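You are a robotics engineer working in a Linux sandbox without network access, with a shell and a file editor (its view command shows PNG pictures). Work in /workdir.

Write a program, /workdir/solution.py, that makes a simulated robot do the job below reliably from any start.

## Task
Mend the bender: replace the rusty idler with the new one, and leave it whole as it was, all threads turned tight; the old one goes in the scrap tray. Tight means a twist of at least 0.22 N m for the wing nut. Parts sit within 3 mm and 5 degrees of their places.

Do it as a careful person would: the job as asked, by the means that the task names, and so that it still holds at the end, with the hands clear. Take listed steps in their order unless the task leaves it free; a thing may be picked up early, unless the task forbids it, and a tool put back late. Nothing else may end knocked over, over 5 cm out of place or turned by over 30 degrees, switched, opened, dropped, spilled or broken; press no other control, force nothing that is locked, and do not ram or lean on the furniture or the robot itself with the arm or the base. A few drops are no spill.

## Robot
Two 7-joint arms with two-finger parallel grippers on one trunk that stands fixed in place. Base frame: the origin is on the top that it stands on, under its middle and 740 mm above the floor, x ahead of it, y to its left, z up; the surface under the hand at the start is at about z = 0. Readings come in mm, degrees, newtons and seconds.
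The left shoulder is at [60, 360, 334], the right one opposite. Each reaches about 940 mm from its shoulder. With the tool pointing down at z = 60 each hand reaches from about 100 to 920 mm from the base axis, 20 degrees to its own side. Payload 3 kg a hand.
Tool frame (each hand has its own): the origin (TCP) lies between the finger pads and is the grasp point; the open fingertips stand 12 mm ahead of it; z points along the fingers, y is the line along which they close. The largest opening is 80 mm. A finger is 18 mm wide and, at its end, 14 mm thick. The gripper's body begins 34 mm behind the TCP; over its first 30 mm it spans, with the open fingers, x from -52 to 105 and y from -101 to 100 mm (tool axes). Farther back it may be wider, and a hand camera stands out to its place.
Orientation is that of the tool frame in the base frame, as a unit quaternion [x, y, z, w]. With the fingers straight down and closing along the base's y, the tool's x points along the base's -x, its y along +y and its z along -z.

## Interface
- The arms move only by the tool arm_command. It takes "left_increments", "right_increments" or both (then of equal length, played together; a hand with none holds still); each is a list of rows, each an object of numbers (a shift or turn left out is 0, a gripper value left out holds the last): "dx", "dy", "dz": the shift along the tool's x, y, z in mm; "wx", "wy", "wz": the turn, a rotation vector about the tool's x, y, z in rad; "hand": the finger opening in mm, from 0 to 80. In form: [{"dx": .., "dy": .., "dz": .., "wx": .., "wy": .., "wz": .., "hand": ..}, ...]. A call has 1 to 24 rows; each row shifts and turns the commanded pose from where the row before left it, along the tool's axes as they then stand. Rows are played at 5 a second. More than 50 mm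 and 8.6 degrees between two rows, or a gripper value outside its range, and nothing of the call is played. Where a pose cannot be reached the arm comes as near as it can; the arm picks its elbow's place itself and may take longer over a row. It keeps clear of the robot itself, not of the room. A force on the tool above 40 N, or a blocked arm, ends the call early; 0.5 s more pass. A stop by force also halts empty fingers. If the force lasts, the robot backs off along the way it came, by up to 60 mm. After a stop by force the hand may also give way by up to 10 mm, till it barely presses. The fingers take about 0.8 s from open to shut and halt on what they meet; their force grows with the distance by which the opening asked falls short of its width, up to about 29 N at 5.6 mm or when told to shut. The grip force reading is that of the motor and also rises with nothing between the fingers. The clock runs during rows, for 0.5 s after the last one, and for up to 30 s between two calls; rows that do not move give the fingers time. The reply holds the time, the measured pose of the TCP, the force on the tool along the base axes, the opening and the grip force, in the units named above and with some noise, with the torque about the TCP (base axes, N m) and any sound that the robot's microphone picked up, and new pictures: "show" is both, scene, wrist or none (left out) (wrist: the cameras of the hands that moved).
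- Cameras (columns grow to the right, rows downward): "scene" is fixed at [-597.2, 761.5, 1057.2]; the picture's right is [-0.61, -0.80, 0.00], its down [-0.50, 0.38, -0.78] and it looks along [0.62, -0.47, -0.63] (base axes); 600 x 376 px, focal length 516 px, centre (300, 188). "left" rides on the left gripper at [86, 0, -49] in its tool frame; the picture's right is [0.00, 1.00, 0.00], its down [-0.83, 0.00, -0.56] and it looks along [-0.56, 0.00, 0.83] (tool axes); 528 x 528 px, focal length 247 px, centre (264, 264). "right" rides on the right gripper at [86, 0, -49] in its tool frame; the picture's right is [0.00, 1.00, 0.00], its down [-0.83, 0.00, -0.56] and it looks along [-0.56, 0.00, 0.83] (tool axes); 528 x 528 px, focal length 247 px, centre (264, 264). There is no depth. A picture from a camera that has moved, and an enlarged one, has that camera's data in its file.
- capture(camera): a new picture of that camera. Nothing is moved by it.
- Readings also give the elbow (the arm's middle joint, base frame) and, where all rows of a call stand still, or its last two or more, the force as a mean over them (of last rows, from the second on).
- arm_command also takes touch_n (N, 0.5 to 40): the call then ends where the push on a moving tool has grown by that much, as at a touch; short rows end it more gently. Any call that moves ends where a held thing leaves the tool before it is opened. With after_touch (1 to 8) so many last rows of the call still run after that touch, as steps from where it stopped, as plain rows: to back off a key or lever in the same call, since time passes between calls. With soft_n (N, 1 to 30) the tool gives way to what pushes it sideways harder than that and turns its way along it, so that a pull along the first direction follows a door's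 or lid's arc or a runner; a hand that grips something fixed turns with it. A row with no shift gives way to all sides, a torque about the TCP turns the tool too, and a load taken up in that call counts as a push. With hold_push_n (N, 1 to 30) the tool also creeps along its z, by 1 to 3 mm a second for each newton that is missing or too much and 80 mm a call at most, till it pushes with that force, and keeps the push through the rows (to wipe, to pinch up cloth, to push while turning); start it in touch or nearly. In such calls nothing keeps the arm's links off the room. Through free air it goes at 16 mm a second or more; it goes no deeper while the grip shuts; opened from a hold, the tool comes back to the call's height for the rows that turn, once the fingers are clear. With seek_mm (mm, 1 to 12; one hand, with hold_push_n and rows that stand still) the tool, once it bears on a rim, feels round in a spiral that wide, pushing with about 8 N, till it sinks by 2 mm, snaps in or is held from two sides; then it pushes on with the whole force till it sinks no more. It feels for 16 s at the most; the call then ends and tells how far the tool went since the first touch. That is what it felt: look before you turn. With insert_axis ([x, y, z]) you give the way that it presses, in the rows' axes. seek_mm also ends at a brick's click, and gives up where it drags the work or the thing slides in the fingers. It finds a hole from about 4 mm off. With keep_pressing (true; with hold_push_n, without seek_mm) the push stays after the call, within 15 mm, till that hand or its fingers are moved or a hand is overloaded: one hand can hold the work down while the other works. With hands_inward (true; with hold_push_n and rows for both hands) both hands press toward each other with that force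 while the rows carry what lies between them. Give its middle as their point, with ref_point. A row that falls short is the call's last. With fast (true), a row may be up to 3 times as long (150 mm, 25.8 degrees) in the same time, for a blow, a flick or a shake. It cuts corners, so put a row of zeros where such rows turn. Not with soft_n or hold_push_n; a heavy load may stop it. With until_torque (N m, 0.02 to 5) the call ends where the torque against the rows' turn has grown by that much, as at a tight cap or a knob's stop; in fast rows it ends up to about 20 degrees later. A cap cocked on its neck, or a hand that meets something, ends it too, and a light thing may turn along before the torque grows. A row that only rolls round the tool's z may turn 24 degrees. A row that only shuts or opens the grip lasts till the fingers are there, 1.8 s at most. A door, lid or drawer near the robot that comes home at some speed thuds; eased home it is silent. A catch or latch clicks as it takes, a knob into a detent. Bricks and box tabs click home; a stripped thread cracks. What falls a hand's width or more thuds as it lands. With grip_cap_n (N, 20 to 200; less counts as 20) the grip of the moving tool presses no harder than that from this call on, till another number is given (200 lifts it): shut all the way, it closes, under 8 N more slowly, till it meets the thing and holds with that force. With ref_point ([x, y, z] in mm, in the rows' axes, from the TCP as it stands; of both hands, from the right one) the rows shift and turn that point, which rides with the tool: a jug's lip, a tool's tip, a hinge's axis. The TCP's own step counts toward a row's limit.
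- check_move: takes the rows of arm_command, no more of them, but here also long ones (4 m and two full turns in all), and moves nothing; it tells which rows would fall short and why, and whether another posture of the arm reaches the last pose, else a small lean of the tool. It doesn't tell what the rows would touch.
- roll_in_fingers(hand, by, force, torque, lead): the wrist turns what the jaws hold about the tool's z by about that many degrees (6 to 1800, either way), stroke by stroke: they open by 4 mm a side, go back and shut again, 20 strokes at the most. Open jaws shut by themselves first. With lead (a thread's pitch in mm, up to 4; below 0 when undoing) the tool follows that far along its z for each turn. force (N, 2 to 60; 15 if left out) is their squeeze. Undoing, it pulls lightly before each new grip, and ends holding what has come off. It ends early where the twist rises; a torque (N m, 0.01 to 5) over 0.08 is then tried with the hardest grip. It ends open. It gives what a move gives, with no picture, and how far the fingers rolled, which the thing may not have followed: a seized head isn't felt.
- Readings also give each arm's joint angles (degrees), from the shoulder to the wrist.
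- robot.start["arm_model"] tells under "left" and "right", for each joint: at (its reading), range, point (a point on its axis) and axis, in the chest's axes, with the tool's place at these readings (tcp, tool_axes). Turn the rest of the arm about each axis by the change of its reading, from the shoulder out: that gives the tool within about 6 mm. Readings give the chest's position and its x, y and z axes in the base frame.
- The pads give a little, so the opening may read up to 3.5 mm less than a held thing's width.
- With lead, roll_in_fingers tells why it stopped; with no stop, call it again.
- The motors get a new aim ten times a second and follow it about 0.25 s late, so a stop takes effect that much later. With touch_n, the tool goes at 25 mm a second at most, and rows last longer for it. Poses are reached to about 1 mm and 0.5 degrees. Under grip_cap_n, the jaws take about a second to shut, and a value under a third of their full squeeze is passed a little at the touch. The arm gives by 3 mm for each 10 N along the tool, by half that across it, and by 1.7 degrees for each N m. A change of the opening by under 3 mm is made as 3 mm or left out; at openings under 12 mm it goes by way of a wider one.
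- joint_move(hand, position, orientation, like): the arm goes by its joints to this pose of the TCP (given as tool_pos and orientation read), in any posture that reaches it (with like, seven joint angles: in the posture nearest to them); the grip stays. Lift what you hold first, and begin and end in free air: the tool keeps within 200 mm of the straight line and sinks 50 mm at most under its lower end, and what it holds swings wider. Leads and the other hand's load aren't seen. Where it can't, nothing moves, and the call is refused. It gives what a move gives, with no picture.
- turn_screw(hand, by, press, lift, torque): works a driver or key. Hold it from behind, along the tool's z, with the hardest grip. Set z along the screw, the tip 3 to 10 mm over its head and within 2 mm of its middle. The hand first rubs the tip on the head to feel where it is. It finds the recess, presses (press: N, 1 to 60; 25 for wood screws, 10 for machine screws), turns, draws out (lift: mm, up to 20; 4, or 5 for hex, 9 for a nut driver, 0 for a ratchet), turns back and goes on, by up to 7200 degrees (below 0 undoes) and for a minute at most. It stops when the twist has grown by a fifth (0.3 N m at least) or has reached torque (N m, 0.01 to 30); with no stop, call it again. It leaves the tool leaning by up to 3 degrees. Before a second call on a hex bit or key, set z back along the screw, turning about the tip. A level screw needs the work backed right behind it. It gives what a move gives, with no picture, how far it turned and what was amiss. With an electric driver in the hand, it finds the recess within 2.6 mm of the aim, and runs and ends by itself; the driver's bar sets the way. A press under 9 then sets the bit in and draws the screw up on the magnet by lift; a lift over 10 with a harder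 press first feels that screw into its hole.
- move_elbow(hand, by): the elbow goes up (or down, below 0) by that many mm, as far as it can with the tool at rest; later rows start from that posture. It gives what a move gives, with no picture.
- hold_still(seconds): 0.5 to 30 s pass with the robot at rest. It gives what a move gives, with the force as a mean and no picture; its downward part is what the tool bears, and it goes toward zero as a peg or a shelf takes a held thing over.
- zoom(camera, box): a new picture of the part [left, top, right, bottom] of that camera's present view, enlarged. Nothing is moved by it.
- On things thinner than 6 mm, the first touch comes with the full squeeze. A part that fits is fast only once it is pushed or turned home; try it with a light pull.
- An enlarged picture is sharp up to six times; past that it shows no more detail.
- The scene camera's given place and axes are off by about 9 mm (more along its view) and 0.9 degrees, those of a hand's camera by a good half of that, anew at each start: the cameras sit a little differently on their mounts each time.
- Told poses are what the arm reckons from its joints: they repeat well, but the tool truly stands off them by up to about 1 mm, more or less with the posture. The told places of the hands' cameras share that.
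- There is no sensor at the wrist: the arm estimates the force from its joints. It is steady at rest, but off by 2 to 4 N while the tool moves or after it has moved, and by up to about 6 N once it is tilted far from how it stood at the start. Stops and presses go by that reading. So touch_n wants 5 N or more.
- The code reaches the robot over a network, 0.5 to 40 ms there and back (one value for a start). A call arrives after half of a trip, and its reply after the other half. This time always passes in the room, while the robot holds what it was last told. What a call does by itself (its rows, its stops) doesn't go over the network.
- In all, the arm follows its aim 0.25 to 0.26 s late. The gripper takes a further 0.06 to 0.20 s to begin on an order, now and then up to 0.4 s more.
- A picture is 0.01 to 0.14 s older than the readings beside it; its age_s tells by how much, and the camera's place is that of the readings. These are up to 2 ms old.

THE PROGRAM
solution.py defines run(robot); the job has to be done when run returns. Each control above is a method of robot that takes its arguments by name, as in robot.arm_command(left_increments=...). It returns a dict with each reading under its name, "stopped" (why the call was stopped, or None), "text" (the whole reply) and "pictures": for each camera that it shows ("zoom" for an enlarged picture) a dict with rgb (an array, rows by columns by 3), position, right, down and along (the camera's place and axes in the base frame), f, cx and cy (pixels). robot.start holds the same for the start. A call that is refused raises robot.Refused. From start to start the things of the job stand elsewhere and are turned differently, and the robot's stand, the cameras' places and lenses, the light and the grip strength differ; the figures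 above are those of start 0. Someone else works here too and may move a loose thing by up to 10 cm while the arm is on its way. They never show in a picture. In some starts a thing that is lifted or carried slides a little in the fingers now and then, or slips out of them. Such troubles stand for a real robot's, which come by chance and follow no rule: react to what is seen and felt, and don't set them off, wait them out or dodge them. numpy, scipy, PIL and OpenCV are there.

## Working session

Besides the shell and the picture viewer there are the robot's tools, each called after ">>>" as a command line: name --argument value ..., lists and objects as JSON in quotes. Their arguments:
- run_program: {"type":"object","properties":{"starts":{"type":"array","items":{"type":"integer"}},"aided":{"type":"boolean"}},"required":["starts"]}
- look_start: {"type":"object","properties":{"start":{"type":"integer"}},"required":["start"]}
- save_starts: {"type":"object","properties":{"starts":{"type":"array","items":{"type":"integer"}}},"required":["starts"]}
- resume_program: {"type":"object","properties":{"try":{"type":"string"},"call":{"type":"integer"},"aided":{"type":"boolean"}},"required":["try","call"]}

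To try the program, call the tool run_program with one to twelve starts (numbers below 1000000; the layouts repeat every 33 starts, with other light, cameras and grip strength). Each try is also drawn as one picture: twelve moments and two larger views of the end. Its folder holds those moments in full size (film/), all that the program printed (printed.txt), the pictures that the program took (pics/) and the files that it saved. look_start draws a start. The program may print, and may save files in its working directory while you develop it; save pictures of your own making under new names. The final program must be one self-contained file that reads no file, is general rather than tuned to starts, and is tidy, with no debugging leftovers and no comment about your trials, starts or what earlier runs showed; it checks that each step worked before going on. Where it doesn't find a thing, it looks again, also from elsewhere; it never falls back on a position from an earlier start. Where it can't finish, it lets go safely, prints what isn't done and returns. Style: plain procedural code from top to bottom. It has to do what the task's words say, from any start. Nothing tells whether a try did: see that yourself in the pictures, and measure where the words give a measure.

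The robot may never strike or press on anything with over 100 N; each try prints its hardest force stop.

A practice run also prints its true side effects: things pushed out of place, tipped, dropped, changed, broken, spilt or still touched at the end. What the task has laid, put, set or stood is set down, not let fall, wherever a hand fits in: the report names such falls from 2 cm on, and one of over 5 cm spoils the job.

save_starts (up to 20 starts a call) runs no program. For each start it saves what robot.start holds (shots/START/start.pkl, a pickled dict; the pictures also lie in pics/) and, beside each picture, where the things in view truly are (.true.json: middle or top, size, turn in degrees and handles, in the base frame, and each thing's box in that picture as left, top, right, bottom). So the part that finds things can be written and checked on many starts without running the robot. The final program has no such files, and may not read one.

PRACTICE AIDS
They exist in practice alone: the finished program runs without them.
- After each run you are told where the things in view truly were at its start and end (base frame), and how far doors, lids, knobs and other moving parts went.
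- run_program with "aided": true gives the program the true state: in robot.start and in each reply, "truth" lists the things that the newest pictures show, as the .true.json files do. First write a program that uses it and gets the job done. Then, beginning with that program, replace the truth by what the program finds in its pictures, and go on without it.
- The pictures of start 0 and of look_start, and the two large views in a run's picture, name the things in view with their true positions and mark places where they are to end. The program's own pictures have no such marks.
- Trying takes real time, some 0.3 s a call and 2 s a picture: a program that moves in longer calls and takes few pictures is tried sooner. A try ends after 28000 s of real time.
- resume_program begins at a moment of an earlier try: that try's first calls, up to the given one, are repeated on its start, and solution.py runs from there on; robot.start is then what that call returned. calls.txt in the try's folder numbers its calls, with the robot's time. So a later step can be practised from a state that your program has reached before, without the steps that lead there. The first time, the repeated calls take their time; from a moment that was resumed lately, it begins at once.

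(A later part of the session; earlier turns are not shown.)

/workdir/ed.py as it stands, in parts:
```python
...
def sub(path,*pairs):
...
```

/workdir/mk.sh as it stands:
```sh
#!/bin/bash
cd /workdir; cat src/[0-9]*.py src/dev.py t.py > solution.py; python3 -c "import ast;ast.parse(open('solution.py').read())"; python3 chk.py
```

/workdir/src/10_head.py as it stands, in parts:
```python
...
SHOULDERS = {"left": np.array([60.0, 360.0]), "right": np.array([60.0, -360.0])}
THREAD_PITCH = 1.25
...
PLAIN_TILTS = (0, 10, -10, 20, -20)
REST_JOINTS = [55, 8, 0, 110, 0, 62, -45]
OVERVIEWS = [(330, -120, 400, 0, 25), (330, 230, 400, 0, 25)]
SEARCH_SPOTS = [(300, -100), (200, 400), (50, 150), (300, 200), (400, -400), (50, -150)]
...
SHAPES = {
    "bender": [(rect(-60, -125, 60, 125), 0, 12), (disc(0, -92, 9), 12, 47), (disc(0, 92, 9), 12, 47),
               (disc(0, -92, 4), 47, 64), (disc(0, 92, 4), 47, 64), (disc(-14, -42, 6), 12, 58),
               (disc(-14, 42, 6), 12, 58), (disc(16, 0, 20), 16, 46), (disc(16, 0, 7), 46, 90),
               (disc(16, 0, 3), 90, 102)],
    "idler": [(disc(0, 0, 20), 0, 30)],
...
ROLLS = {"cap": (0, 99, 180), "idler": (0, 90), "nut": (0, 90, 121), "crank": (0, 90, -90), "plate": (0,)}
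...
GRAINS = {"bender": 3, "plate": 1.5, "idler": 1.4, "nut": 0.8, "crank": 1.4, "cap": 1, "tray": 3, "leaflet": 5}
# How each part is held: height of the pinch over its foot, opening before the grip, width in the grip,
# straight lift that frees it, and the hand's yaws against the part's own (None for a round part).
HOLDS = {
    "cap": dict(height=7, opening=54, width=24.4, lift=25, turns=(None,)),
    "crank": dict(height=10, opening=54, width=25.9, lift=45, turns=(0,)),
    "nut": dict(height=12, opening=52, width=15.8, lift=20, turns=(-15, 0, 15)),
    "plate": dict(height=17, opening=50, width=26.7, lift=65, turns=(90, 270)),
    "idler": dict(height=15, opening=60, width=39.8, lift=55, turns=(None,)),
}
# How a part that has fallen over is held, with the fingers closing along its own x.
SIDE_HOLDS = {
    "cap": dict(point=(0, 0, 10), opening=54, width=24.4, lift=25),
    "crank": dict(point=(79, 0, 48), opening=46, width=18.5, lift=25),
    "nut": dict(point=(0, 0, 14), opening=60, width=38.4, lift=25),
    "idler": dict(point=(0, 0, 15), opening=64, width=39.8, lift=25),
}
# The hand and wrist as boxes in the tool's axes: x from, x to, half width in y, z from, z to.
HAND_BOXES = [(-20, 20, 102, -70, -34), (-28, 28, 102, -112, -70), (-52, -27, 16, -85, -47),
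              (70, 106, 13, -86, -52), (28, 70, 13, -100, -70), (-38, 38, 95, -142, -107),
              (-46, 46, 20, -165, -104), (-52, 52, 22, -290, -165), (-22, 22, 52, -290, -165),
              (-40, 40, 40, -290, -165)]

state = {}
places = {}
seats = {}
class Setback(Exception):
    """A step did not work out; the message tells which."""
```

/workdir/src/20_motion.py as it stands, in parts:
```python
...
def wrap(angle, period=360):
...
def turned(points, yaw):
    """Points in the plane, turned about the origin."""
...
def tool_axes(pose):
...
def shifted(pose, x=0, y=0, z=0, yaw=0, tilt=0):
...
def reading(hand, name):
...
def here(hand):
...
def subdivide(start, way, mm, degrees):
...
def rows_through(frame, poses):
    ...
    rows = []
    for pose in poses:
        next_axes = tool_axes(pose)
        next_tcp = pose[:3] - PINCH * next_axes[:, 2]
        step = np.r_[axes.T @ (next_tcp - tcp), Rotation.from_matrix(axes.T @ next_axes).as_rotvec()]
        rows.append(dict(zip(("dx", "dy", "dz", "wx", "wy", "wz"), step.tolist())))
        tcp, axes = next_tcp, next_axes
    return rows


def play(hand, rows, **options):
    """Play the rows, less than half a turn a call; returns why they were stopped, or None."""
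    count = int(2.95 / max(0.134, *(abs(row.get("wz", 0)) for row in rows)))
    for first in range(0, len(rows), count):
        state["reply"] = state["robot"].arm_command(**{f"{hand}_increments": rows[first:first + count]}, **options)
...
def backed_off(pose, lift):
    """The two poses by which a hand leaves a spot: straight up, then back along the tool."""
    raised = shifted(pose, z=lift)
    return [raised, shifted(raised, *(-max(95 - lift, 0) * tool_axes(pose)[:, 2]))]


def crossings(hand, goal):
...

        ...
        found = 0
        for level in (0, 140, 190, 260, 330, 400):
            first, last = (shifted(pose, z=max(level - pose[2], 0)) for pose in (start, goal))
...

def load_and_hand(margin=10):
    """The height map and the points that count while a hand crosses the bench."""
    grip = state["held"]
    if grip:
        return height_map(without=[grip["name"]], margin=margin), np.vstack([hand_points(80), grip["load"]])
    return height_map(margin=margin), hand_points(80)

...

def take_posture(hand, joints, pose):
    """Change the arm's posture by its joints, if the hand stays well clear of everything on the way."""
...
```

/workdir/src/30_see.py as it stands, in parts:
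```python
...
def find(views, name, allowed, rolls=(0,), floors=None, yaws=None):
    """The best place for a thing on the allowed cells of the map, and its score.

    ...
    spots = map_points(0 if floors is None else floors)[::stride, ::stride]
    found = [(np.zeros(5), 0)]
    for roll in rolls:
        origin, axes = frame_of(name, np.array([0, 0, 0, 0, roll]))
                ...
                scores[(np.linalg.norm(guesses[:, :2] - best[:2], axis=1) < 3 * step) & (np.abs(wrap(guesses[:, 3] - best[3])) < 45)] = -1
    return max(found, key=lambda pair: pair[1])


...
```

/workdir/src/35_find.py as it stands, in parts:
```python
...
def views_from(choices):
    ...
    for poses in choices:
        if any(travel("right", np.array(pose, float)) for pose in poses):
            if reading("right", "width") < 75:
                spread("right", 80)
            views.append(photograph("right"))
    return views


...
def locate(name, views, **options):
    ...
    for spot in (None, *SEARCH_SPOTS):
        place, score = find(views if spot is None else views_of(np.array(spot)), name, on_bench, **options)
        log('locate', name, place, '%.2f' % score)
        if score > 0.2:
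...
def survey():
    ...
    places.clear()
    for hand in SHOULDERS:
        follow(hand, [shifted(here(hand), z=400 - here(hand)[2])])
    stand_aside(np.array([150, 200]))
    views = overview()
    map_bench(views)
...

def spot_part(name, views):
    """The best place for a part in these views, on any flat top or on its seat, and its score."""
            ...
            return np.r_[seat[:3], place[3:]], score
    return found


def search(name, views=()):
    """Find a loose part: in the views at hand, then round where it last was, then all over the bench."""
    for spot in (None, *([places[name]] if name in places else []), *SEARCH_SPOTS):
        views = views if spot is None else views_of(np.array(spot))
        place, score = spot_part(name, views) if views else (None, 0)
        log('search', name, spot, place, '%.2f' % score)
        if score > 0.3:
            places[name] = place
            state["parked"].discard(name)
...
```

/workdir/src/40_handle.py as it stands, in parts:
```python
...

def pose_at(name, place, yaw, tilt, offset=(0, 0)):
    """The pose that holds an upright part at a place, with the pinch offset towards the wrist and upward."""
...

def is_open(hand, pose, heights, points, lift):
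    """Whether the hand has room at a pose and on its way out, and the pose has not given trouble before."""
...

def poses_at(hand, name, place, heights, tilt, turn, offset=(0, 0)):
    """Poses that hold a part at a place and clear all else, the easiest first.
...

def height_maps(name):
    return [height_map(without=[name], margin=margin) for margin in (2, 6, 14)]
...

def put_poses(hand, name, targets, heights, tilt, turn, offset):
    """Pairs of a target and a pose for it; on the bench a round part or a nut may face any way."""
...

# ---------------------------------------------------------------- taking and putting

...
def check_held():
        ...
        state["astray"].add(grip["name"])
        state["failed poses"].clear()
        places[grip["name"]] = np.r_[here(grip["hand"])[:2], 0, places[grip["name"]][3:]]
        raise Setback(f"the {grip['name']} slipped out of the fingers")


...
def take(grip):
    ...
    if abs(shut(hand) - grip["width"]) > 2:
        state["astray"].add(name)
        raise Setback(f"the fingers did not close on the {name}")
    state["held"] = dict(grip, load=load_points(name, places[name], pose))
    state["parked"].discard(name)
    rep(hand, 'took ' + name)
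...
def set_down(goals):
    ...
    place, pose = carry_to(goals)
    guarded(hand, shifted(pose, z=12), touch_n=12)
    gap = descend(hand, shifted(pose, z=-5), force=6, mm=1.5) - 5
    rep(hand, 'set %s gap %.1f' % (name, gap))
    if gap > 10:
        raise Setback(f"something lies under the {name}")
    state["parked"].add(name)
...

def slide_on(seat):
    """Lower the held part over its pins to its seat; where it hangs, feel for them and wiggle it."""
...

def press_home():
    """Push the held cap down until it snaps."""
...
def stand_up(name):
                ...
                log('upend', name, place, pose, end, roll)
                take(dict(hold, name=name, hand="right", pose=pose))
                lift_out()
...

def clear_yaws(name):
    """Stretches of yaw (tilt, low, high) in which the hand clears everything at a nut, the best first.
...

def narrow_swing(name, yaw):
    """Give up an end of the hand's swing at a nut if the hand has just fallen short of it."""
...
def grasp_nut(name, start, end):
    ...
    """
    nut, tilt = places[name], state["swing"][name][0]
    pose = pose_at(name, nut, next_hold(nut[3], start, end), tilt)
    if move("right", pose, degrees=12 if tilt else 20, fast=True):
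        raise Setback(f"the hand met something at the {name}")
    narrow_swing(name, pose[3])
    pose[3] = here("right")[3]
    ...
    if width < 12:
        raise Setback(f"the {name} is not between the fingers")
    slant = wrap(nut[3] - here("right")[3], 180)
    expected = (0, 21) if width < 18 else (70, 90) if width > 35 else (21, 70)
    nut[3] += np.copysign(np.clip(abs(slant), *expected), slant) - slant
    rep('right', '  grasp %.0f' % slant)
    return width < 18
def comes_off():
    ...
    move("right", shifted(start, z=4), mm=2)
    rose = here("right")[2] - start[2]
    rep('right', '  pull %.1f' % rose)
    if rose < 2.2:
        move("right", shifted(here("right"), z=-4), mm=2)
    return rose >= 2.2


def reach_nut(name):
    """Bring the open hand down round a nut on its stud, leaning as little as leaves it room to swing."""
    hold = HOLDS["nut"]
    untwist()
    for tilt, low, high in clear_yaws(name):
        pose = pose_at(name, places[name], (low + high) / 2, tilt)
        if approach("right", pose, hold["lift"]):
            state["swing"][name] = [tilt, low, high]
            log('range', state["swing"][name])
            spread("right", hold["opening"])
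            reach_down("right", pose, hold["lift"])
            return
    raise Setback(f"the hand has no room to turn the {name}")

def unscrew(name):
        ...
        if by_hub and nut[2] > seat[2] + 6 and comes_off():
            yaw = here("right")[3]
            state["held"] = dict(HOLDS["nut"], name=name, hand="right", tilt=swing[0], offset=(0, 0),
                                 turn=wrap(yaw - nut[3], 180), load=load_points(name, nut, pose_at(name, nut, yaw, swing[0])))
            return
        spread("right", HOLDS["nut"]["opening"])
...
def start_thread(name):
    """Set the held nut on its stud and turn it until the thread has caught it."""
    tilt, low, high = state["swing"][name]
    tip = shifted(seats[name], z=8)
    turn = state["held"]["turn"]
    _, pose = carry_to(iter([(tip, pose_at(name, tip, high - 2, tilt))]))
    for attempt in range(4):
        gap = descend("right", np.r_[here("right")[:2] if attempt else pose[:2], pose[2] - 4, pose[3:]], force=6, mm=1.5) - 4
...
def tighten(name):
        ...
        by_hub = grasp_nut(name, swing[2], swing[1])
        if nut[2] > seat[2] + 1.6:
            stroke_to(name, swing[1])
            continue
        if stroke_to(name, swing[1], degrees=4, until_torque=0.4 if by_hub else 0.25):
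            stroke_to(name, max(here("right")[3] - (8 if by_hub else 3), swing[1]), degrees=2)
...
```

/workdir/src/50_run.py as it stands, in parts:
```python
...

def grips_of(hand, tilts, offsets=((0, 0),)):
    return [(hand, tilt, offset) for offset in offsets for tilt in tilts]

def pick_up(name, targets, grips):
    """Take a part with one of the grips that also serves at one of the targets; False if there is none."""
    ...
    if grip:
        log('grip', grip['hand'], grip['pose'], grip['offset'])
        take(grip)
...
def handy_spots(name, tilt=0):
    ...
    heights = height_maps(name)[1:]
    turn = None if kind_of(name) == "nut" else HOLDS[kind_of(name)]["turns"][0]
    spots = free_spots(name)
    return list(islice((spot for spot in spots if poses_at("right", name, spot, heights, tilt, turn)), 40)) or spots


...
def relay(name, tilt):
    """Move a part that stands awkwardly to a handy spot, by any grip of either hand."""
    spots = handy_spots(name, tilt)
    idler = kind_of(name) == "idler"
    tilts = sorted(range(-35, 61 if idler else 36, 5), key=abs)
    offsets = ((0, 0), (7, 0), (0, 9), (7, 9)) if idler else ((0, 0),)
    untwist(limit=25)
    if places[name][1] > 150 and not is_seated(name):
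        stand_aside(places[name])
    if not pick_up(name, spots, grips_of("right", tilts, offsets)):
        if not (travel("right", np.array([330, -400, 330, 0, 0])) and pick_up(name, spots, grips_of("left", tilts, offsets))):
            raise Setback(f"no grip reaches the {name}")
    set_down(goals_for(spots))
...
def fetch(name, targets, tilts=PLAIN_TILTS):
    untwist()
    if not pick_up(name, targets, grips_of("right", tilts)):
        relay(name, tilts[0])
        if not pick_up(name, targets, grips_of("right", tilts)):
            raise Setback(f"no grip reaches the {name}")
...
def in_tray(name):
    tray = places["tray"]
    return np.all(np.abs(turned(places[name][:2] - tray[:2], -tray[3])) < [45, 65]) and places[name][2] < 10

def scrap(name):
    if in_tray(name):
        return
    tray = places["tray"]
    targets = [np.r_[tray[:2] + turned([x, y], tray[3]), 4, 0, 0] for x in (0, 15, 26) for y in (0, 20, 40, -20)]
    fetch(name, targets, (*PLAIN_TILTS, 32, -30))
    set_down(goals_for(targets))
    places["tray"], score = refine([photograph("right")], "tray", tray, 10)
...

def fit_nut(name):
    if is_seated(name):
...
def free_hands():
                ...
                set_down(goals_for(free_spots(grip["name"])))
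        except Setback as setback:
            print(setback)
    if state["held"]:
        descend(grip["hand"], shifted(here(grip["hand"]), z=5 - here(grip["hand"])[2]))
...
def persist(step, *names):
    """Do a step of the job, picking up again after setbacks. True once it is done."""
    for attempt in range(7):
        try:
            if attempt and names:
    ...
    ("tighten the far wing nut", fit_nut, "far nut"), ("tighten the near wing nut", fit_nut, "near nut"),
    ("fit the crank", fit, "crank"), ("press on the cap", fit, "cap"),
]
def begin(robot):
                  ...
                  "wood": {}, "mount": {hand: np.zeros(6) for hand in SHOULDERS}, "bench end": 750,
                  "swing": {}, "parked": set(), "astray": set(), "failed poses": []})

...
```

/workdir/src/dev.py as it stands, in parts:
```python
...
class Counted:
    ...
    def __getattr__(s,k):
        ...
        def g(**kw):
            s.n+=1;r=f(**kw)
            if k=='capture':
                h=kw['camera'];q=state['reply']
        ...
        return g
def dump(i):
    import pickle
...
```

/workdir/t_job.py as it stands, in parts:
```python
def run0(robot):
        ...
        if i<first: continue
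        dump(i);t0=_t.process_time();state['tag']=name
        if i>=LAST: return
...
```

```bash
cd /workdir && cp -r src src_041 && cat ed.py && python3 - <<'E'
from ed import sub
H='src/10_head.py';M='src/20_motion.py';A='src/40_handle.py';R='src/50_run.py';F='src/35_find.py'
s=open(H).read()
a=s.index("# How each part is held: height");b=s.index("# How a part that has fallen over")
s=s[:a]+'''# How each part is held: height of the pinch over its foot, opening before the grip, width in the grip,
# straight lift that frees it, and the hand's yaws against the part's own (None for a round part).
HOLDS = {
    "cap": dict(height=7, opening=54, width=24.4, lift=25, turns=(None,)),
    "crank": dict(height=10, opening=54, width=25.9, lift=45, turns=(0,)),
    "nut": dict(height=12, opening=52, width=15.8, lift=20, turns=(-15, 0, 15)),
    "plate": dict(height=17, opening=50, width=26.7, lift=65, turns=(90, 270)),
    "idler": dict(height=15, opening=60, width=39.8, lift=55, turns=(None,)),
}
# Changes to these holds for a part that stands awkwardly. The pinch may stop short of the part's axis,
# or lie aside of it, so that the fingers draw the part over as they shut.
SPARE_HOLDS = {
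    "cap": [dict(opening=36), dict(opening=36, height=12)],
    "crank": [dict(opening=38), dict(opening=38, height=17)],
    "nut": [dict(opening=28), dict(opening=50, height=17, width=38.4, turns=(90,))],
    "plate": [dict(opening=38, turns=range(0, 360, 30))],
    "idler": [dict(opening=52 + 2 * abs(aside), height=height, short=short, aside=aside)
              for aside in (0, -14, 14) for height in (15, 20, 24) for short in (0, 7)],
}
# How far over its seat a part may lie on its pins, and a gap short of any at which it would hang there.
HANGS = {"cap": (5,), "crank": (0, 23), "nut": (8, 4, 0), "plate": (0, 14), "idler": (0,)}
SEATED_GAPS = {"cap": 8, "crank": 12, "plate": 6, "idler": 9}
'''+s[b:]
open(H,'w').write(s)

sub(M,'''    raised = shifted(pose, z=lift)
    return [raised, shifted(raised, *(-max(95 - lift, 0) * tool_axes(pose)[:, 2]))]''','''    raised, rise = shifted(pose, z=lift), 45 if state["held"] else 95
    return [raised, shifted(raised, *(-max(rise - lift, 0) * tool_axes(pose)[:, 2]))]''')
sub(M,"(0, 140, 190, 260, 330, 400)","(0, 100, 140, 190, 260, 330, 400)")
s=open(M).read()
a=s.index("def take_posture");
s=s[:a]+'''def take_posture(hand, joints, margin=40):
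    """Change the arm's posture by its joints, if the hand stays clear of everything on the way. True if done."""
    heights, points = load_and_hand(margin)
    for between in np.linspace(reading(hand, "joint angles"), joints, 16)[1:]:
        tcp, axes = frame_at(hand, between)
        spots = tcp + points @ axes.T
        if (spots[:, 2] - height_at(heights, spots)).min() < margin / 2:
            return False
    try:
        state["reply"] = state["robot"].joint_move(hand=hand, position=tcp.tolist(), like=np.array(joints).tolist(),
                                                   orientation=Rotation.from_matrix(axes).as_quat().tolist())
    except state["robot"].Refused:
        log('posture refused')
        return False
    state["yaw"][hand] = easy_yaw(hand, tcp)
    rep(hand, 'posture')
    check_held()
    return True


def unfold():
    """Lift the right hand by shoulder and elbow alone, for when its wrist can go no farther."""
    joints = reading("right", "joint angles")
    joints[4:6] = np.clip(joints[4:6], [-155, -27], 155)
    options = [joints + [0, lean, 0, fold, 0, 0, 0] for lean in range(-45, 46, 15) for fold in (0, -20, -40)]
    options.sort(key=lambda option: np.linalg.norm((frame_at("right", option)[0] - [330, 0, 380]) * [1, 0.3, 2]))
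    return any(take_posture("right", option, margin=4) for option in options[:10])


def untwist(limit=80, swivel=0):
    """Over many moves the right arm winds itself up; unwind it where its upper arm stands nearly upright.

    With a swivel, the elbow is left leaning out to the right by that much.
    """
    rest, pose = upright("right", REST_JOINTS + swivel * np.array([-1, 0, 1, 0, 0, 0, 0]))
    joints = reading("right", "joint angles")
    if (abs(joints[2]) > limit or abs(joints[4]) > 110) and (travel("right", pose) or unfold()):
        rep('right', 'untwist')
        turn, lean = reading("right", "joint angles")[:2]
        take_posture("right", upright("right", [turn, np.copysign(rest[1], lean), REST_JOINTS[0] - turn, *rest[3:]])[0])
        take_posture("right", rest)


def stand_aside(spot):
    """Park the left arm upright and outward, with the slim side of its shoulder to the spot."""
    towards = bearing("left", spot)
    joints, pose = upright("left", [-towards, 12 if towards < -44 else -12, towards - 46, 112, 0, 66, 0])
    if np.abs(reading("left", "joint angles") - joints).max() > 12:
        if not travel("left", pose):
            raise Setback("the left arm cannot be put out of the way")
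        take_posture("left", joints)
'''
open(M,'w').write(s)
sub(H,"REST_JOINTS = [55, 8, 0, 110, 0, 62, -45]","REST_JOINTS = np.array([55, 8, 0, 110, 0, 62, -45])")
E
grep -n "posture" runs/041_start88/log.txt | cut -c1-200 | head -8
```

```text
import os;os.chdir('/workdir')
def sub(path,*pairs):
    s=open(path).read()
    for a,b in pairs:
        assert s.count(a)==1,(path,a,s.count(a))
        s=s.replace(a,b)
    open(path,'w').write(s)
1:posture 9 [468.7 717.4 391.4  50.2   0. ] F 0.5 -0.3 -0.9 Tz 0.0 w 80.0 [58, 14, -105, 112, 14, 72, -2]  
5:      chk [117.8 165.9 195.   98.2  15. ] right hand would fall short: row 3, 4 (row 3: the arm would meet the other arm; short by 1.0 mm and 3.0 degrees; no clear posture reaches the last pos
6:      chk [117.8 165.9 195.   98.2  15. ] right hand would fall short: row 3, 4 (row 3: the arm would meet the other arm; short by 1.0 mm and 3.0 degrees; no clear posture reaches the last pos
12:posture unsafe [  59.4   14.9 -106.7  112.    15.2   72.7   -2.3] [63.30483458632001, 12.0, -109.30483458632001, 112.0, 11.878133451795765, 72.38005149534153, 0.0] [468.1 715.9 402.4]
236:posture 782 [374.1 127.6 338.6  97.4  -0.2] F 0.9 -0.4 0.4 Tz -0.18 w 15.5 [-69, -9, 124, 110, 8, 65, -46]  
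237:posture refused
241:posture 800 [374.4 128.1 339.   97.4  -0.2] F 1.4 -0.2 -0.6 Tz -0.25 w 51.7 [-68, -9, 123, 110, 8, 65, -46]  
242:posture 805 [399.1 124.5 314.4  99.7  -0.3] F 0.9 -0.5 0.2 Tz -0.02 w 51.7 [51, 8, 4, 110, 0, 62, -45]  Traceback (most recent call last):
  File "<stdin>", line 30, in <module>
  File "/workdir/ed.py", line 4, in sub
    for a,b in pairs:
        ^^^
ValueError: too many values to unpack (expected 2)
```

```bash
cd /workdir && python3 - <<'E'
from ed import sub
H='src/10_head.py';M='src/20_motion.py'
sub(M,('''    raised = shifted(pose, z=lift)
    return [raised, shifted(raised, *(-max(95 - lift, 0) * tool_axes(pose)[:, 2]))]''','''    raised, rise = shifted(pose, z=lift), 45 if state["held"] else 95
    return [raised, shifted(raised, *(-max(rise - lift, 0) * tool_axes(pose)[:, 2]))]'''),("(0, 140, 190, 260, 330, 400)","(0, 100, 140, 190, 260, 330, 400)"))
s=open(M).read()
a=s.index("def take_posture");
s=s[:a]+'''def take_posture(hand, joints, margin=40):
    """Change the arm's posture by its joints, if the hand stays clear of everything on the way. True if done."""
    heights, points = load_and_hand(margin)
    for between in np.linspace(reading(hand, "joint angles"), joints, 16)[1:]:
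        tcp, axes = frame_at(hand, between)
        spots = tcp + points @ axes.T
        if (spots[:, 2] - height_at(heights, spots)).min() < margin / 2:
            log('posture unsafe', hand, np.array(joints))
            return False
    try:
        state["reply"] = state["robot"].joint_move(hand=hand, position=tcp.tolist(), like=np.array(joints).tolist(),
                                                   orientation=Rotation.from_matrix(axes).as_quat().tolist())
    except state["robot"].Refused:
        log('posture refused', __import__('sys').exc_info()[1])
        return False
    state["yaw"][hand] = easy_yaw(hand, tcp)
    rep(hand, 'posture')
    check_held()
    return True


def unfold():
    """Lift the right hand by shoulder and elbow alone, for when its wrist can go no farther."""
    joints = reading("right", "joint angles")
    joints[4:6] = np.clip(joints[4:6], [-155, -27], 155)
    options = [joints + [0, lean, 0, fold, 0, 0, 0] for lean in range(-45, 46, 15) for fold in (0, -20, -40)]
    options.sort(key=lambda option: np.linalg.norm((frame_at("right", option)[0] - [330, 0, 380]) * [1, 0.3, 2]))
    return any(take_posture("right", option, margin=4) for option in options[:10])


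def untwist(limit=80, swivel=0):
    """Over many moves the right arm winds itself up; unwind it where its upper arm stands nearly upright.

    With a swivel, the elbow is left leaning out to the right by that much.
    """
    rest, pose = upright("right", REST_JOINTS + swivel * np.array([-1, 0, 1, 0, 0, 0, 0]))
    joints = reading("right", "joint angles")
    if (abs(joints[2]) > limit or abs(joints[4]) > 110) and (travel("right", pose) or unfold()):
        rep('right', 'untwist')
        turn, lean = reading("right", "joint angles")[:2]
        if abs(turn - rest[0]) > 40:
            take_posture("right", upright("right", [turn, np.copysign(rest[1], lean), REST_JOINTS[0] - turn, *rest[3:]])[0])
        take_posture("right", rest)


def stand_aside(spot):
    """Park the left arm upright and outward, with the slim side of its shoulder to the spot."""
    towards = bearing("left", spot)
    joints, pose = upright("left", [-towards, 12 if towards < -44 else -12, towards - 46, 112, 0, 66, 0])
    if np.abs(reading("left", "joint angles") - joints).max() > 16:
        if not travel("left", pose):
            raise Setback("the left arm cannot be put out of the way")
        take_posture("left", joints, margin=10)
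'''
open(M,'w').write(s)
sub(H,("REST_JOINTS = [55, 8, 0, 110, 0, 62, -45]","REST_JOINTS = np.array([55, 8, 0, 110, 0, 62, -45])"))
E
grep -h "posture unsafe\|^posture [0-9]* \[ *[34]...\.\?. *[67]" runs/041_start{69,88,91}/log.txt | cut -c1-200 | awk '!s[substr($0,1,30)]++' | head -20
```

```text
posture 9 [469.1 718.1 391.4  50.1   0. ] F 0.3 1.1 2.2 Tz -0.2 w 79.9 [58, 14, -105, 112, 14, 72, -2]  
posture unsafe [  58.9   14.8 -106.2  111.7   14.9   73.1   -2.1] [63.06009516588674, 12.0, -109.06009516588674, 112.0, 11.896737167636172, 72.34106816840553, 0.0] [467.8 716.3 402.8]
posture 732 [391.8 738.1 451.8  44.8  -0.1] F 2.2 1.2 0.8 Tz -0.11 w 79.9 [-21, -12, -25, 112, -5, 79, 0]  
posture unsafe [-18.1  -3.7 -22.4 112.2  -1.6  71.4   9.9] [63.06009516588674, 12.0, -109.06009516588674, 112.0, 11.896737167636172, 72.34106816840553, 0.0] [467.6 716.1 401.5]
posture 9 [468.7 717.4 391.4  50.2   0. ] F 0.5 -0.3 -0.9 Tz 0.0 w 80.0 [58, 14, -105, 112, 14, 72, -2]  
posture unsafe [  59.4   14.9 -106.7  112.    15.2   72.7   -2.3] [63.30483458632001, 12.0, -109.30483458632001, 112.0, 11.878133451795765, 72.38005149534153, 0.0] [468.1 715.9 402.4]
posture 886 [422.5 706.3 453.9  47.4  -0. ] F 0.5 1.3 0.3 Tz 0.15 w 80.0 [104, 13, -151, 112, 6, 79, -1]  
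posture unsafe [  95.9    4.9 -138.4  112.3    3.3   71.3    6.2] [63.30483458632001, 12.0, -109.30483458632001, 112.0, 11.878133451795765, 72.38005149534153, 0.0] [467.1 716.  402.9]
posture unsafe [  93.4    5.2 -136.   112.4    3.6   71.2    5.9] [63.30483458632001, 12.0, -109.30483458632001, 112.0, 11.878133451795765, 72.38005149534153, 0.0] [467.1 715.8 402.9]
posture unsafe [  92.     5.3 -134.7  112.4    3.8   71.2    5.8] [63.30483458632001, 12.0, -109.30483458632001, 112.0, 11.878133451795765, 72.38005149534153, 0.0] [467.  716.  402.7]
posture unsafe [  91.9    5.1 -134.7  112.1    4.    71.6    6.2] [63.30483458632001, 12.0, -109.30483458632001, 112.0, 11.878133451795765, 72.38005149534153, 0.0] [466.9 716.3 403.3]
posture unsafe [  91.9    5.4 -134.6  112.4    3.8   71.2    5.8] [63.30483458632001, 12.0, -109.30483458632001, 112.0, 11.878133451795765, 72.38005149534153, 0.0] [467.  715.9 403.3]
posture unsafe [  91.9    5.3 -134.6  112.4    3.8   71.2    5.8] [63.30483458632001, 12.0, -109.30483458632001, 112.0, 11.878133451795765, 72.38005149534153, 0.0] [467.  716.  402.6]
posture unsafe [  91.8    5.1 -134.6  112.1    4.    71.6    6.2] [63.30483458632001, 12.0, -109.30483458632001, 112.0, 11.878133451795765, 72.38005149534153, 0.0] [466.9 716.3 403.2]
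posture 7 [469.5 717.3 391.2  50.2  -0. ] F 0.2 0.6 0.9 Tz -0.09 w 80.2 [58, 14, -105, 112, 14, 72, -1]  
posture unsafe [  59.    14.6 -106.1  111.8   14.6   73.    -1.8] [63.15257372652586, 12.0, -109.15257372652586, 112.0, 11.897645522049423, 72.3470368722737, 0.0] [468.  715.7 401.4]
posture 718 [390.  748.  442.3  43.7  -0.2] F 0.0 0.5 -0.4 Tz 0.09 w 80.2 [-11, -12, -35, 112, -7, 78, 0]  
posture unsafe [ -8.4  -4.1 -31.8 112.1  -2.3  71.5  10.4] [63.15257372652586, 12.0, -109.15257372652586, 112.0, 11.897645522049423, 72.3470368722737, 0.0] [467.6 716.  402.5]
```

```bash
cd /workdir && python3 - <<'E'
from ed import sub
H='src/10_head.py';M='src/20_motion.py';A='src/40_handle.py';R='src/50_run.py';F='src/35_find.py'
sub(M,("towards - 46, 112, 0, 66, 0]","towards - 46, 118, 0, 66, 0]"))
s=open(A).read()
a=s.index("def pose_at(");b=s.index("def is_open(")
s=s[:a]+'''def grips_for(name, hand, tilts, changes=({},)):
    """Grips on an upright part: its hold, with each of the changes to it, at each tilt and turn of the hand."""
    holds = [{"name": name, "hand": hand, "short": 0, "aside": 0, **HOLDS[kind_of(name)], **change} for change in changes]
    return [dict(hold, tilt=tilt, turn=turn) for hold in holds for tilt in tilts for turn in hold["turns"]]


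def pose_at(grip, place, yaw):
    """The pose of a grip on its part at a place."""
    origin, axes = frame_of(grip["name"], place)
    pose = np.r_[origin + grip["height"] * axes[:, 2], yaw, grip["tilt"] + lean_of(kind_of(grip["name"]), place)]
    return shifted(pose, *turned([grip["short"] * np.sign(grip["tilt"]), grip["aside"]], yaw))


'''+s[b:]
a=s.index("def poses_at(");b=s.index("def height_maps(")
s=s[:a]+'''def poses_at(grip, place, heights):
    """Poses of a grip on its part at a place that clear all else, the easiest first."""
    middle = easy_yaw(grip["hand"], place)
    if grip["turn"] is None:
        yaws = middle + np.arange(-150, 151, 5)
    else:
        period = 180 if kind_of(grip["name"]) == "nut" else 360
        yaws = middle + wrap(place[3] + grip["turn"] - middle, period) + period * np.array([-1, 0, 1])
    points = hand_points(grip["opening"])
    rated = []
    for yaw in yaws[np.abs(yaws - middle) <= 150]:
        pose = pose_at(grip, place, yaw)
        if is_open(grip["hand"], pose, heights[0], points, grip["lift"]):
            roomy = [clearance(wider, points, [pose]) > 0 for wider in heights[1:]]
            rated.append((abs(yaw - middle) - 60 * sum(roomy), pose))
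    return [pose for _, pose in sorted(rated, key=lambda pair: pair[0])]


'''+s[b:]
a=s.index("def put_poses(");b=s.index("# ---------------------------------------------------------------- taking and putting")
s=s[:a]+'''def put_poses(grip, targets, heights):
    """Pairs of a target and a pose for it; a nut may face any way there."""
    any_way = kind_of(grip["name"]) == "nut"
    for target in targets:
        for pose in poses_at(dict(grip, turn=None if any_way else grip["turn"], aside=0), target, heights)[:2]:
            yield (np.r_[target[:3], pose[3] - grip["turn"], 0] if any_way else target), pose


def choose_grip(name, targets, grips):
    """The first of the grips that serves both where the part is and at one of the targets, the roomy ones first."""
    heights = height_maps(name)
    for tight, grip in product((False, True), grips):
        sources = poses_at(grip, places[name], heights if tight else heights[1:])
        pose = next((pose for pose in sources[:12] if in_reach(grip["hand"], pose, grip["lift"])), None)
        if pose is None:
            continue
        goals = islice(put_poses(grip, targets, heights), 6)
        if not targets or any(in_reach(grip["hand"], goal, grip["lift"]) for _, goal in goals):
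            return dict(grip, pose=pose)
    return None


'''+s[b:]
open(A,'w').write(s)
sub(A,
('''        state["astray"].add(name)
        raise Setback(f"the fingers did not close on the {name}")
    state["held"] = dict(grip, load=load_points(name, places[name], pose))
''','''        miss(name, f"the fingers did not close on the {name}")
    state["held"] = dict(grip, load=load_points(name, places[name], shifted(pose, *turned([0, -grip["aside"]], pose[3]))))
'''),
('''    grip = state["held"]
    return put_poses(grip["hand"], grip["name"], targets, height_maps(grip["name"]),
                     grip["tilt"], grip["turn"], grip["offset"])
''','''    return put_poses(state["held"], targets, height_maps(state["held"]["name"]))
'''),
('''    gap = descend(hand, shifted(pose, z=-5), force=6, mm=1.5) - 5
    rep(hand, 'set %s gap %.1f' % (name, gap))
    if gap > 10:
''','''    gap = descend(hand, shifted(pose, z=-8), force=6, mm=1.5) - 8
    rep(hand, 'set %s gap %.1f' % (name, gap))
    if gap > 18:
'''),
('''    guarded(hand, shifted(pose, z=12), touch_n=12)
''','''    guarded(hand, shifted(pose, z=18), touch_n=12)
'''),
('take(dict(hold, name=name, hand="right", pose=pose))','take(dict(hold, name=name, hand="right", aside=0, pose=pose))'),
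)
s=open(A).read()
a=s.index("def slide_on(");b=s.index("def press_home(")
s=s[:a]+'''def wiggle(hand, swing):
    """Turn the held part to and fro, ever wider, until it sinks."""
    start = here(hand)
    for yaw in np.array([0.3, -0.3, 0.6, -0.6, 1, -1, 0]) * swing:
        for pose in subdivide(here(hand), [np.r_[here(hand)[:3], start[3] + yaw, start[4]]], 1, 8):
            guarded(hand, np.r_[here(hand)[:3], pose[3:]], degrees=min(swing / 3, 3))
            if here(hand)[2] < start[2] - 1.2:
                return


def slide_on(seat):
    """Lower the held part over its pins to its seat; where it hangs, feel for them and wiggle it."""
    hand, kind = state["held"]["hand"], kind_of(state["held"]["name"])
    _, pose = carry_to(goals_for([seat]))
    swings = {"plate": [3, 6, 12], "crank": [12, 25, 48]}.get(kind, [])
    for attempt in range(7):
        gap = descend(hand, np.r_[here(hand)[:2] if attempt else pose[:2], pose[2] - 4, here(hand)[3:]]) - 4
        rep(hand, 'slide %s gap %.1f' % (kind, gap))
        if gap < SEATED_GAPS[kind]:
            return
        if attempt % 2 == 0 and swings:
            wiggle(hand, swings.pop(0))
            rep(hand, ' wiggled')
        else:
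            seek(hand)
    raise Setback(f"the {state['held']['name']} does not go onto its seat")


'''+s[b:]
a=s.index("def clear_yaws(");b=s.index("def narrow_swing(")
s=s[:a]+'''def nut_grip(name, tilt):
    return grips_for(name, "right", [tilt])[0]


def clear_yaws(name):
    """Stretches of yaw (tilt, low, high) in which the hand clears everything at a nut, the best first.

    A tilted hand may have its camera turned away from the shoulder; the wrist manages that best wound clockwise.
    """
    seat, heights, points = seats[name], height_map(without=[name], margin=2), hand_points(HOLDS["nut"]["opening"])
    stretches = []
    for tilt, least, most in ((0, -140, 140), (16, -140, 140), (32, -224, 110)):
        yaws = easy_yaw("right", seat) + np.arange(least, most + 1, 2)
        poses = [pose_at(nut_grip(name, tilt), seat, yaw) for yaw in yaws]
        clear = [clearance(heights, points, [pose]) > 0 and arm_span("right", pose) > 315 for pose in poses]
        edges = np.flatnonzero(np.diff(np.r_[0, clear, 0])).reshape(-1, 2)
        spans = [yaws[first:last] for first, last in edges if last - first > 25]
        found = [(tilt, max(span[0], span.mean() - 84), min(span[-1], span.mean() + 84)) for span in spans]
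        stretches += sorted(found, key=lambda stretch: stretch[1] - stretch[2])
    return stretches


def come_to_nut(grip, place, swing):
    """Bring the hand above a nut's place, at the high end of its swing; returns the pose there, or None.

    A steeply tilted hand has its wrist nearly straight; with the elbow leaning out it does not flip over.
    """
    pose, steep = pose_at(grip, place, swing[2] - 2), swing[0] > 20
    untwist(*((-1, ELBOW_SWIVEL) if steep else ()))
    if not approach("right", pose, grip["lift"]):
        return None
    for _ in range(5 * steep):
        error = reading("right", "joint angles")[2] - ELBOW_SWIVEL
        rep('right', 'elbow')
        if abs(error) < 5:
            break
        state["reply"] = state["robot"].move_elbow(hand="right", by=float(np.clip(0.4 * error, -10, 10)))
    return pose


'''+s[b:]
open(A,'w').write(s)
sub(A,
('''    nut, tilt = places[name], state["swing"][name][0]
    pose = pose_at(name, nut, next_hold(nut[3], start, end), tilt)
    if move("right", pose, degrees=12 if tilt else 20, fast=True):
        raise''','''    nut, tilt = places[name], state["swing"][name][0]
    pose = pose_at(nut_grip(name, tilt), nut, next_hold(nut[3], start, end))
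    pace = dict(degrees=7) if tilt > 20 else dict(degrees=12 if tilt else 20, fast=True)
    if move("right", shifted((here("right") + pose) / 2, z=2), pose, **pace):
        raise'''),
('''        raise Setback(f"the {name} is not between the fingers")
''','''        miss(name, f"the {name} is not between the fingers")
'''),
('''    nut[3] += np.copysign(np.clip(abs(slant), *expected), slant) - slant
''','''    nut[2:4] += (np.copysign(np.clip(abs(slant), *expected), slant) - slant) * np.array([THREAD_PITCH / 360, 1])
'''),
('''    rose = here("right")[2] - start[2]
    rep('right', '  pull %.1f' % rose)
    if rose < 2.2:
        move("right", shifted(here("right"), z=-4), mm=2)
    return rose >= 2.2
''','''    free = here("right")[2] - start[2] > 2.2 and reading("right", "width") > 12
    rep('right', '  pull %.1f' % (here("right")[2] - start[2]))
    if not free:
        move("right", shifted(here("right"), z=-4), mm=2)
    return free
'''),
('''    hold = HOLDS["nut"]
    untwist()
    for tilt, low, high in clear_yaws(name):
        pose = pose_at(name, places[name], (low + high) / 2, tilt)
        if approach("right", pose, hold["lift"]):
            state["swing"][name] = [tilt, low, high]
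            log('range', state["swing"][name])
            spread("right", hold["opening"])
            reach_down("right", pose, hold["lift"])
            return
''','''    for swing in clear_yaws(name):
        grip = nut_grip(name, swing[0])
        pose = come_to_nut(grip, places[name], swing)
        if pose is not None:
            state["swing"][name] = list(swing)
            log('range', np.array(swing))
            spread("right", grip["opening"])
            reach_down("right", pose, grip["lift"])
            return
'''),
('''            yaw = here("right")[3]
            state["held"] = dict(HOLDS["nut"], name=name, hand="right", tilt=swing[0], offset=(0, 0),
                                 turn=wrap(yaw - nut[3], 180), load=load_points(name, nut, pose_at(name, nut, yaw, swing[0])))
''','''            grip, yaw = nut_grip(name, swing[0]), here("right")[3]
            state["held"] = dict(grip, turn=wrap(yaw - nut[3], 180), load=load_points(name, nut, pose_at(grip, nut, yaw)))
'''),
('''    tilt, low, high = state["swing"][name]
    tip = shifted(seats[name], z=8)
    turn = state["held"]["turn"]
    _, pose = carry_to(iter([(tip, pose_at(name, tip, high - 2, tilt))]))
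''','''    (tilt, low, _), tip, turn = state["swing"][name], shifted(seats[name], z=8), state["held"]["turn"]
    pose = come_to_nut(state["held"], tip, state["swing"][name])
    if pose is None:
        raise Setback(f"no way leads to the stud of the {name}")
    follow("right", [shifted(pose, z=HOLDS["nut"]["lift"])])
'''),
('''        if nut[2] > seat[2] + 1.6:
            stroke_to(name, swing[1])
            continue
''','''        if nut[2] > seat[2] + 1.6 and not stroke_to(name, swing[1], until_torque=0.8):
            continue
'''),
)
sub(H,("OVERVIEWS =","ELBOW_SWIVEL = 37\nOVERVIEWS ="))

sub(F,
('''        if any(travel("right", np.array(pose, float)) for pose in poses):
            if reading("right", "width") < 75:
                spread("right", 80)
            views.append(photograph("right"))
    return views
''','''        for pose in poses:
            try:
                arrived = travel("right", np.array(pose, float))
            except Setback as setback:
                print(setback)
                continue
            if arrived:
                if reading("right", "width") < 75:
                    spread("right", 80)
                views.append(photograph("right"))
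                break
    return views
'''),
('''        place, score = find(views if spot is None else views_of(np.array(spot)), name, on_bench, **options)
''','''        views = views if spot is None else views_of(np.array(spot))
        place, score = find(views, name, on_bench, **options)
        if name in places and match(views, name, places[name][None], GRAINS[name])[0] > max(score - 0.15, 0.2):
            return
'''),
('''    for hand in SHOULDERS:
        follow(hand, [shifted(here(hand), z=400 - here(hand)[2])])
    stand_aside(np.array([150, 200]))
''','''    for hand in SHOULDERS:
        move(hand, shifted(here(hand), z=400 - here(hand)[2]))
    stand_aside(np.array([150, 200]))
'''),
)
s=open(F).read()
a=s.index("def spot_part(");b=s.index("def search(")
s=s[:a]+'''def miss(name, message):
    """A part is not at the place that it was thought to have."""
    state["astray"].add(name)
    state["ruled out"].append((name, places[name].copy()))
    raise Setback(message)


def is_ruled_out(name, place):
    return any(other == name and np.all(np.abs(place - wrong)[[0, 1, 2, 4]] < [3, 3, 1, 1]) for other, wrong in state["ruled out"])


def without_bender(view):
    """A view in which the bender's base cannot be taken for its top plate."""
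    outline = project(view, placed(corners_of(SHAPES["bender"][0]) * 1.03, places["bender"]))
    hidden = cv2.fillConvexPoly(np.zeros(view["rgb"].shape[:2], np.uint8), cv2.convexHull(outline.astype(np.int32)), 1)
    return dict(view, maps={"teal": np.where(hidden, np.float32("nan"), view["maps"]["teal"])})


def spot_part(name, views):
    """Places for a part in these views, on any flat top or on its pins, with their scores."""
    kind = kind_of(name)
    floors = height_map(without=[name], margin=0)
    points = map_points(0)[..., :2]
    for shoulder in SHOULDERS.values():
        floors[(floors == 138) & (np.linalg.norm(points - shoulder, axis=2) > 85)] = 0
    flat = np.isin(floors, (0, 4, 12, 53)) & (points[..., 0] > -120)
    for other in places.keys() - {name}:
        if kind_of(other) == kind:
            flat &= np.linalg.norm(points - places[other][:2], axis=2) > 15
    found = find([without_bender(view) for view in views] if kind == "plate" else views, name, flat, ROLLS[kind], floors)
    for height in HANGS[kind] if name in state["astray"] else ():
        seat = shifted(seats[name], z=height)
        guesses = np.array([shifted(seat, yaw=yaw) for yaw in (range(-180, 180, 2) if kind in ("nut", "crank") else [0])])
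        scores = match(views, name, guesses, GRAINS[kind])
        log('   on seat', height, '%.2f' % scores.max())
        found.append((guesses[scores.argmax()], scores.max() + (0.2 if kind == "plate" else 0.03)))
    return [(place, score) for place, score in found if not is_ruled_out(name, place)]


'''+s[b:]
open(F,'w').write(s)
sub(F,
('''        place, score = spot_part(name, views) if views else (None, 0)
        log('search', name, spot, place, '%.2f' % score)
''','''        found = spot_part(name, views) if views else []
        place, score = max(found, key=lambda pair: pair[1], default=(None, 0))
        log('search', name, spot, place, '%.2f' % score, 'TRUE', true_of(name))
'''),
('''        state["astray"].add(name)
        raise Setback(f"the {name} is not where it was")
''','''        miss(name, f"the {name} is not where it was")
'''),
('''        place, score = find(views, name, on_bench, **options)
''','''        place, score = max(find(views, name, on_bench, **options), key=lambda pair: pair[1], default=(None, 0))
'''),
)
S='src/30_see.py'
sub(S,('"""The best place for a thing on the allowed cells of the map, and its score.','"""The best places for a thing on the allowed cells of the map, with their scores.'),
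('    found = [(np.zeros(5), 0)]\n','    found = []\n'),('    return max(found, key=lambda pair: pair[1])\n','    return found\n'))

s=open(R).read()
a=s.index("def grips_of(");b=s.index("def pick_up(")
s=s[:a]+s[b:]
open(R,'w').write(s)
sub(R,
("log('grip', grip['hand'], grip['pose'], grip['offset'])","log('grip', grip['hand'], grip['pose'], [grip[k] for k in ('opening', 'height', 'short', 'aside')])"),
('''    turn = None if kind_of(name) == "nut" else HOLDS[kind_of(name)]["turns"][0]
    spots = free_spots(name)
    return list(islice((spot for spot in spots if poses_at("right", name, spot, heights, tilt, turn)), 40)) or spots
''','''    grip, spots = grips_for(name, "right", [tilt])[0], free_spots(name)
    return list(islice((spot for spot in spots if any(put_poses(grip, [spot], heights))), 40)) or spots
'''),
('''    spots = handy_spots(name, tilt)
    idler = kind_of(name) == "idler"
    tilts = sorted(range(-35, 61 if idler else 36, 5), key=abs)
    offsets = ((0, 0), (7, 0), (0, 9), (7, 9)) if idler else ((0, 0),)
''','''    spots, changes = handy_spots(name, tilt), [{}, *SPARE_HOLDS[kind_of(name)]]
    tilts = sorted(range(-35, 61 if kind_of(name) == "idler" else 41, 5), key=abs)
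'''),
('grips_of("right", tilts, offsets)','grips_for(name, "right", tilts, changes)'),
('''        if not (travel("right", np.array([330, -400, 330, 0, 0])) and pick_up(name, spots, grips_of("left", tilts, offsets))):
''','''        made_way = travel("right", np.array([330, -400, 330, 0, 0]))
        if not (made_way and pick_up(name, spots, grips_for(name, "left", tilts, changes))):
'''),
('''    if not pick_up(name, targets, grips_of("right", tilts)):
        relay(name, tilts[0])
        if not pick_up(name, targets, grips_of("right", tilts)):''','''    if not pick_up(name, targets, grips_for(name, "right", tilts)):
        relay(name, tilts[0])
        if not pick_up(name, targets, grips_for(name, "right", tilts)):'''),
('''    if in_tray(name):
        return
    tray = places["tray"]
''','''    tray = places["tray"]
'''),
('''    fetch(name, targets, (*PLAIN_TILTS, 32, -30))
''','''    tilts = (*PLAIN_TILTS, 32)
    if not in_tray(name):
        fetch(name, targets, tilts)
    elif name in state["parked"] or places[name][4] or not pick_up(name, targets, grips_for(name, "right", tilts)):
        return
'''),
('''def fit_nut(name):''','''def fit_crank(name):
    """Put the crank on its shaft, and turn it to where it pointed before."""
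    seat = seats[name]
    if not is_seated(name) or places[name][2] > seat[2]:
        fit(name)
    for _ in range(3):
        guesses = np.array([shifted(seat, yaw=yaw) for yaw in range(-180, 180)])
        scores = match(views_of(places["bender"]), name, guesses, GRAINS[name])
        places[name] = guesses[scores.argmax()]
        log('crank', places[name] - seat, '%.2f' % scores.max())
        if scores.max() < 0.15:
            miss(name, "the crank is not on its shaft")
        if abs(places[name][3] - seat[3]) < 2.5:
            return
        grip = choose_grip(name, [], grips_for(name, "right", PLAIN_TILTS))
        if not grip:
            break
        take(grip)
        guarded("right", shifted(here("right"), yaw=seat[3] - places[name][3]), degrees=4)
        let_go(seat.copy())
    raise Setback("the crank does not point where it did")


def fit_nut(name):'''),
('("fit the crank", fit, "crank")','("fit the crank", fit_crank, "crank")'),
('''        except Setback as setback:
            print(setback)
            log('SETBACK', setback)''','''        except (Setback, state["robot"].Refused) as setback:
            print(setback)
            log('SETBACK', setback)'''),
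('''            state["failed poses"].clear()
            return True
''','''            state["failed poses"].clear()
            state["ruled out"].clear()
            return True
'''),
('"failed poses": []}','"failed poses": [], "ruled out": []}'),
('for attempt in range(7):\n        try:','for attempt in range(10):\n        try:'),
)
sub(A,('''        state["failed poses"].clear()
        places[grip''','''        state["failed poses"].clear()
        state["ruled out"].clear()
        places[grip'''))
sub('src/dev.py',
('''            s.n+=1;r=f(**kw)
''','''            s.n+=1;held=state.get('held');r=None
            if k=='arm_command' and held and DROP and state['tag'] in DROPS and not kw.get('hold_push_n') and state['drops'].get((state['tag'],state['step']),0)<2:
                key=held['hand']+'_increments';rows=kw[key]
                hit=[i for i in range(len(rows)) if RNG.random()<DROP*(0.3 if abs(rows[i].get('dx',0))+abs(rows[i].get('dy',0))+abs(rows[i].get('dz',0))<5 else 1)]
                if hit and 'hand' not in rows[0]:
                    i=hit[0];rows=rows[:i+2];rows[i]=dict(rows[i],hand=held['width']+9);f(**dict(kw,**{key:rows}));s.n+=1
                    r=f(**{key:[{'hand':0}]});r['stopped']='dropped for practice';k2=(state['tag'],state['step']);state['drops'][k2]=state['drops'].get(k2,0)+1
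                    log('DROP',held['name'],r[held['hand']+'_tool_pos'])
            if r is None: r=f(**kw)
            if k=='capture' and r.get('truth'): TRUTH[:]=r['truth']
'''),
("def dump(i):",'''TRUTH=[];RNG=np.random.default_rng()
def true_of(name): return [([round(v) for v in t['centre']],round(t['yaw']),[round(v) for v in t['foot_top_z']]) for t in TRUTH if t['name']==TN[name]]
def dump(i):'''),
("dump(i);t0=_t.process_time();state['tag']=name","dump(i);t0=_t.process_time();state['tag']=name;state['step']=i;state.setdefault('drops',{})"),
)
open('t_job.py','w').write('DROP=0;DROPS=()\n')
open('t_drop.py','w').write("DROP=0.02;DROPS=('cap','crank','plate','near nut','far nut','rusty idler','new idler')\n")
E
./res.sh t_job.py - && cat chk.py | head -30
```

```text
undefined true_of in search
import ast,builtins,sys,symtable
src=open(sys.argv[1] if len(sys.argv)>1 else 'solution.py').read()
top=symtable.symtable(src,'s','exec');defined={s.get_name() for s in top.get_symbols() if s.is_assigned() or s.is_imported() or s.is_namespace()}|set(dir(builtins))
used=set()
def walk(t):
    for s in t.get_symbols():
        if s.is_referenced() and (s.is_global() or t is top):
            used.add(s.get_name())
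            if s.get_name() not in defined: print('undefined',s.get_name(),'in',t.get_name())
    for c in t.get_children(): walk(c)
walk(top)
if len(sys.argv)>2: print('unused',defined-used-set(dir(builtins)))Traceback (most recent call last):
  File "<stdin>", line 413, in <module>
  File "/workdir/ed.py", line 5, in sub
    assert s.count(a)==1,(path,a,s.count(a))
           ^^^^^^^^^^^^^
AssertionError: ('src/dev.py', "dump(i);t0=_t.process_time();state['tag']=name", 0)
```

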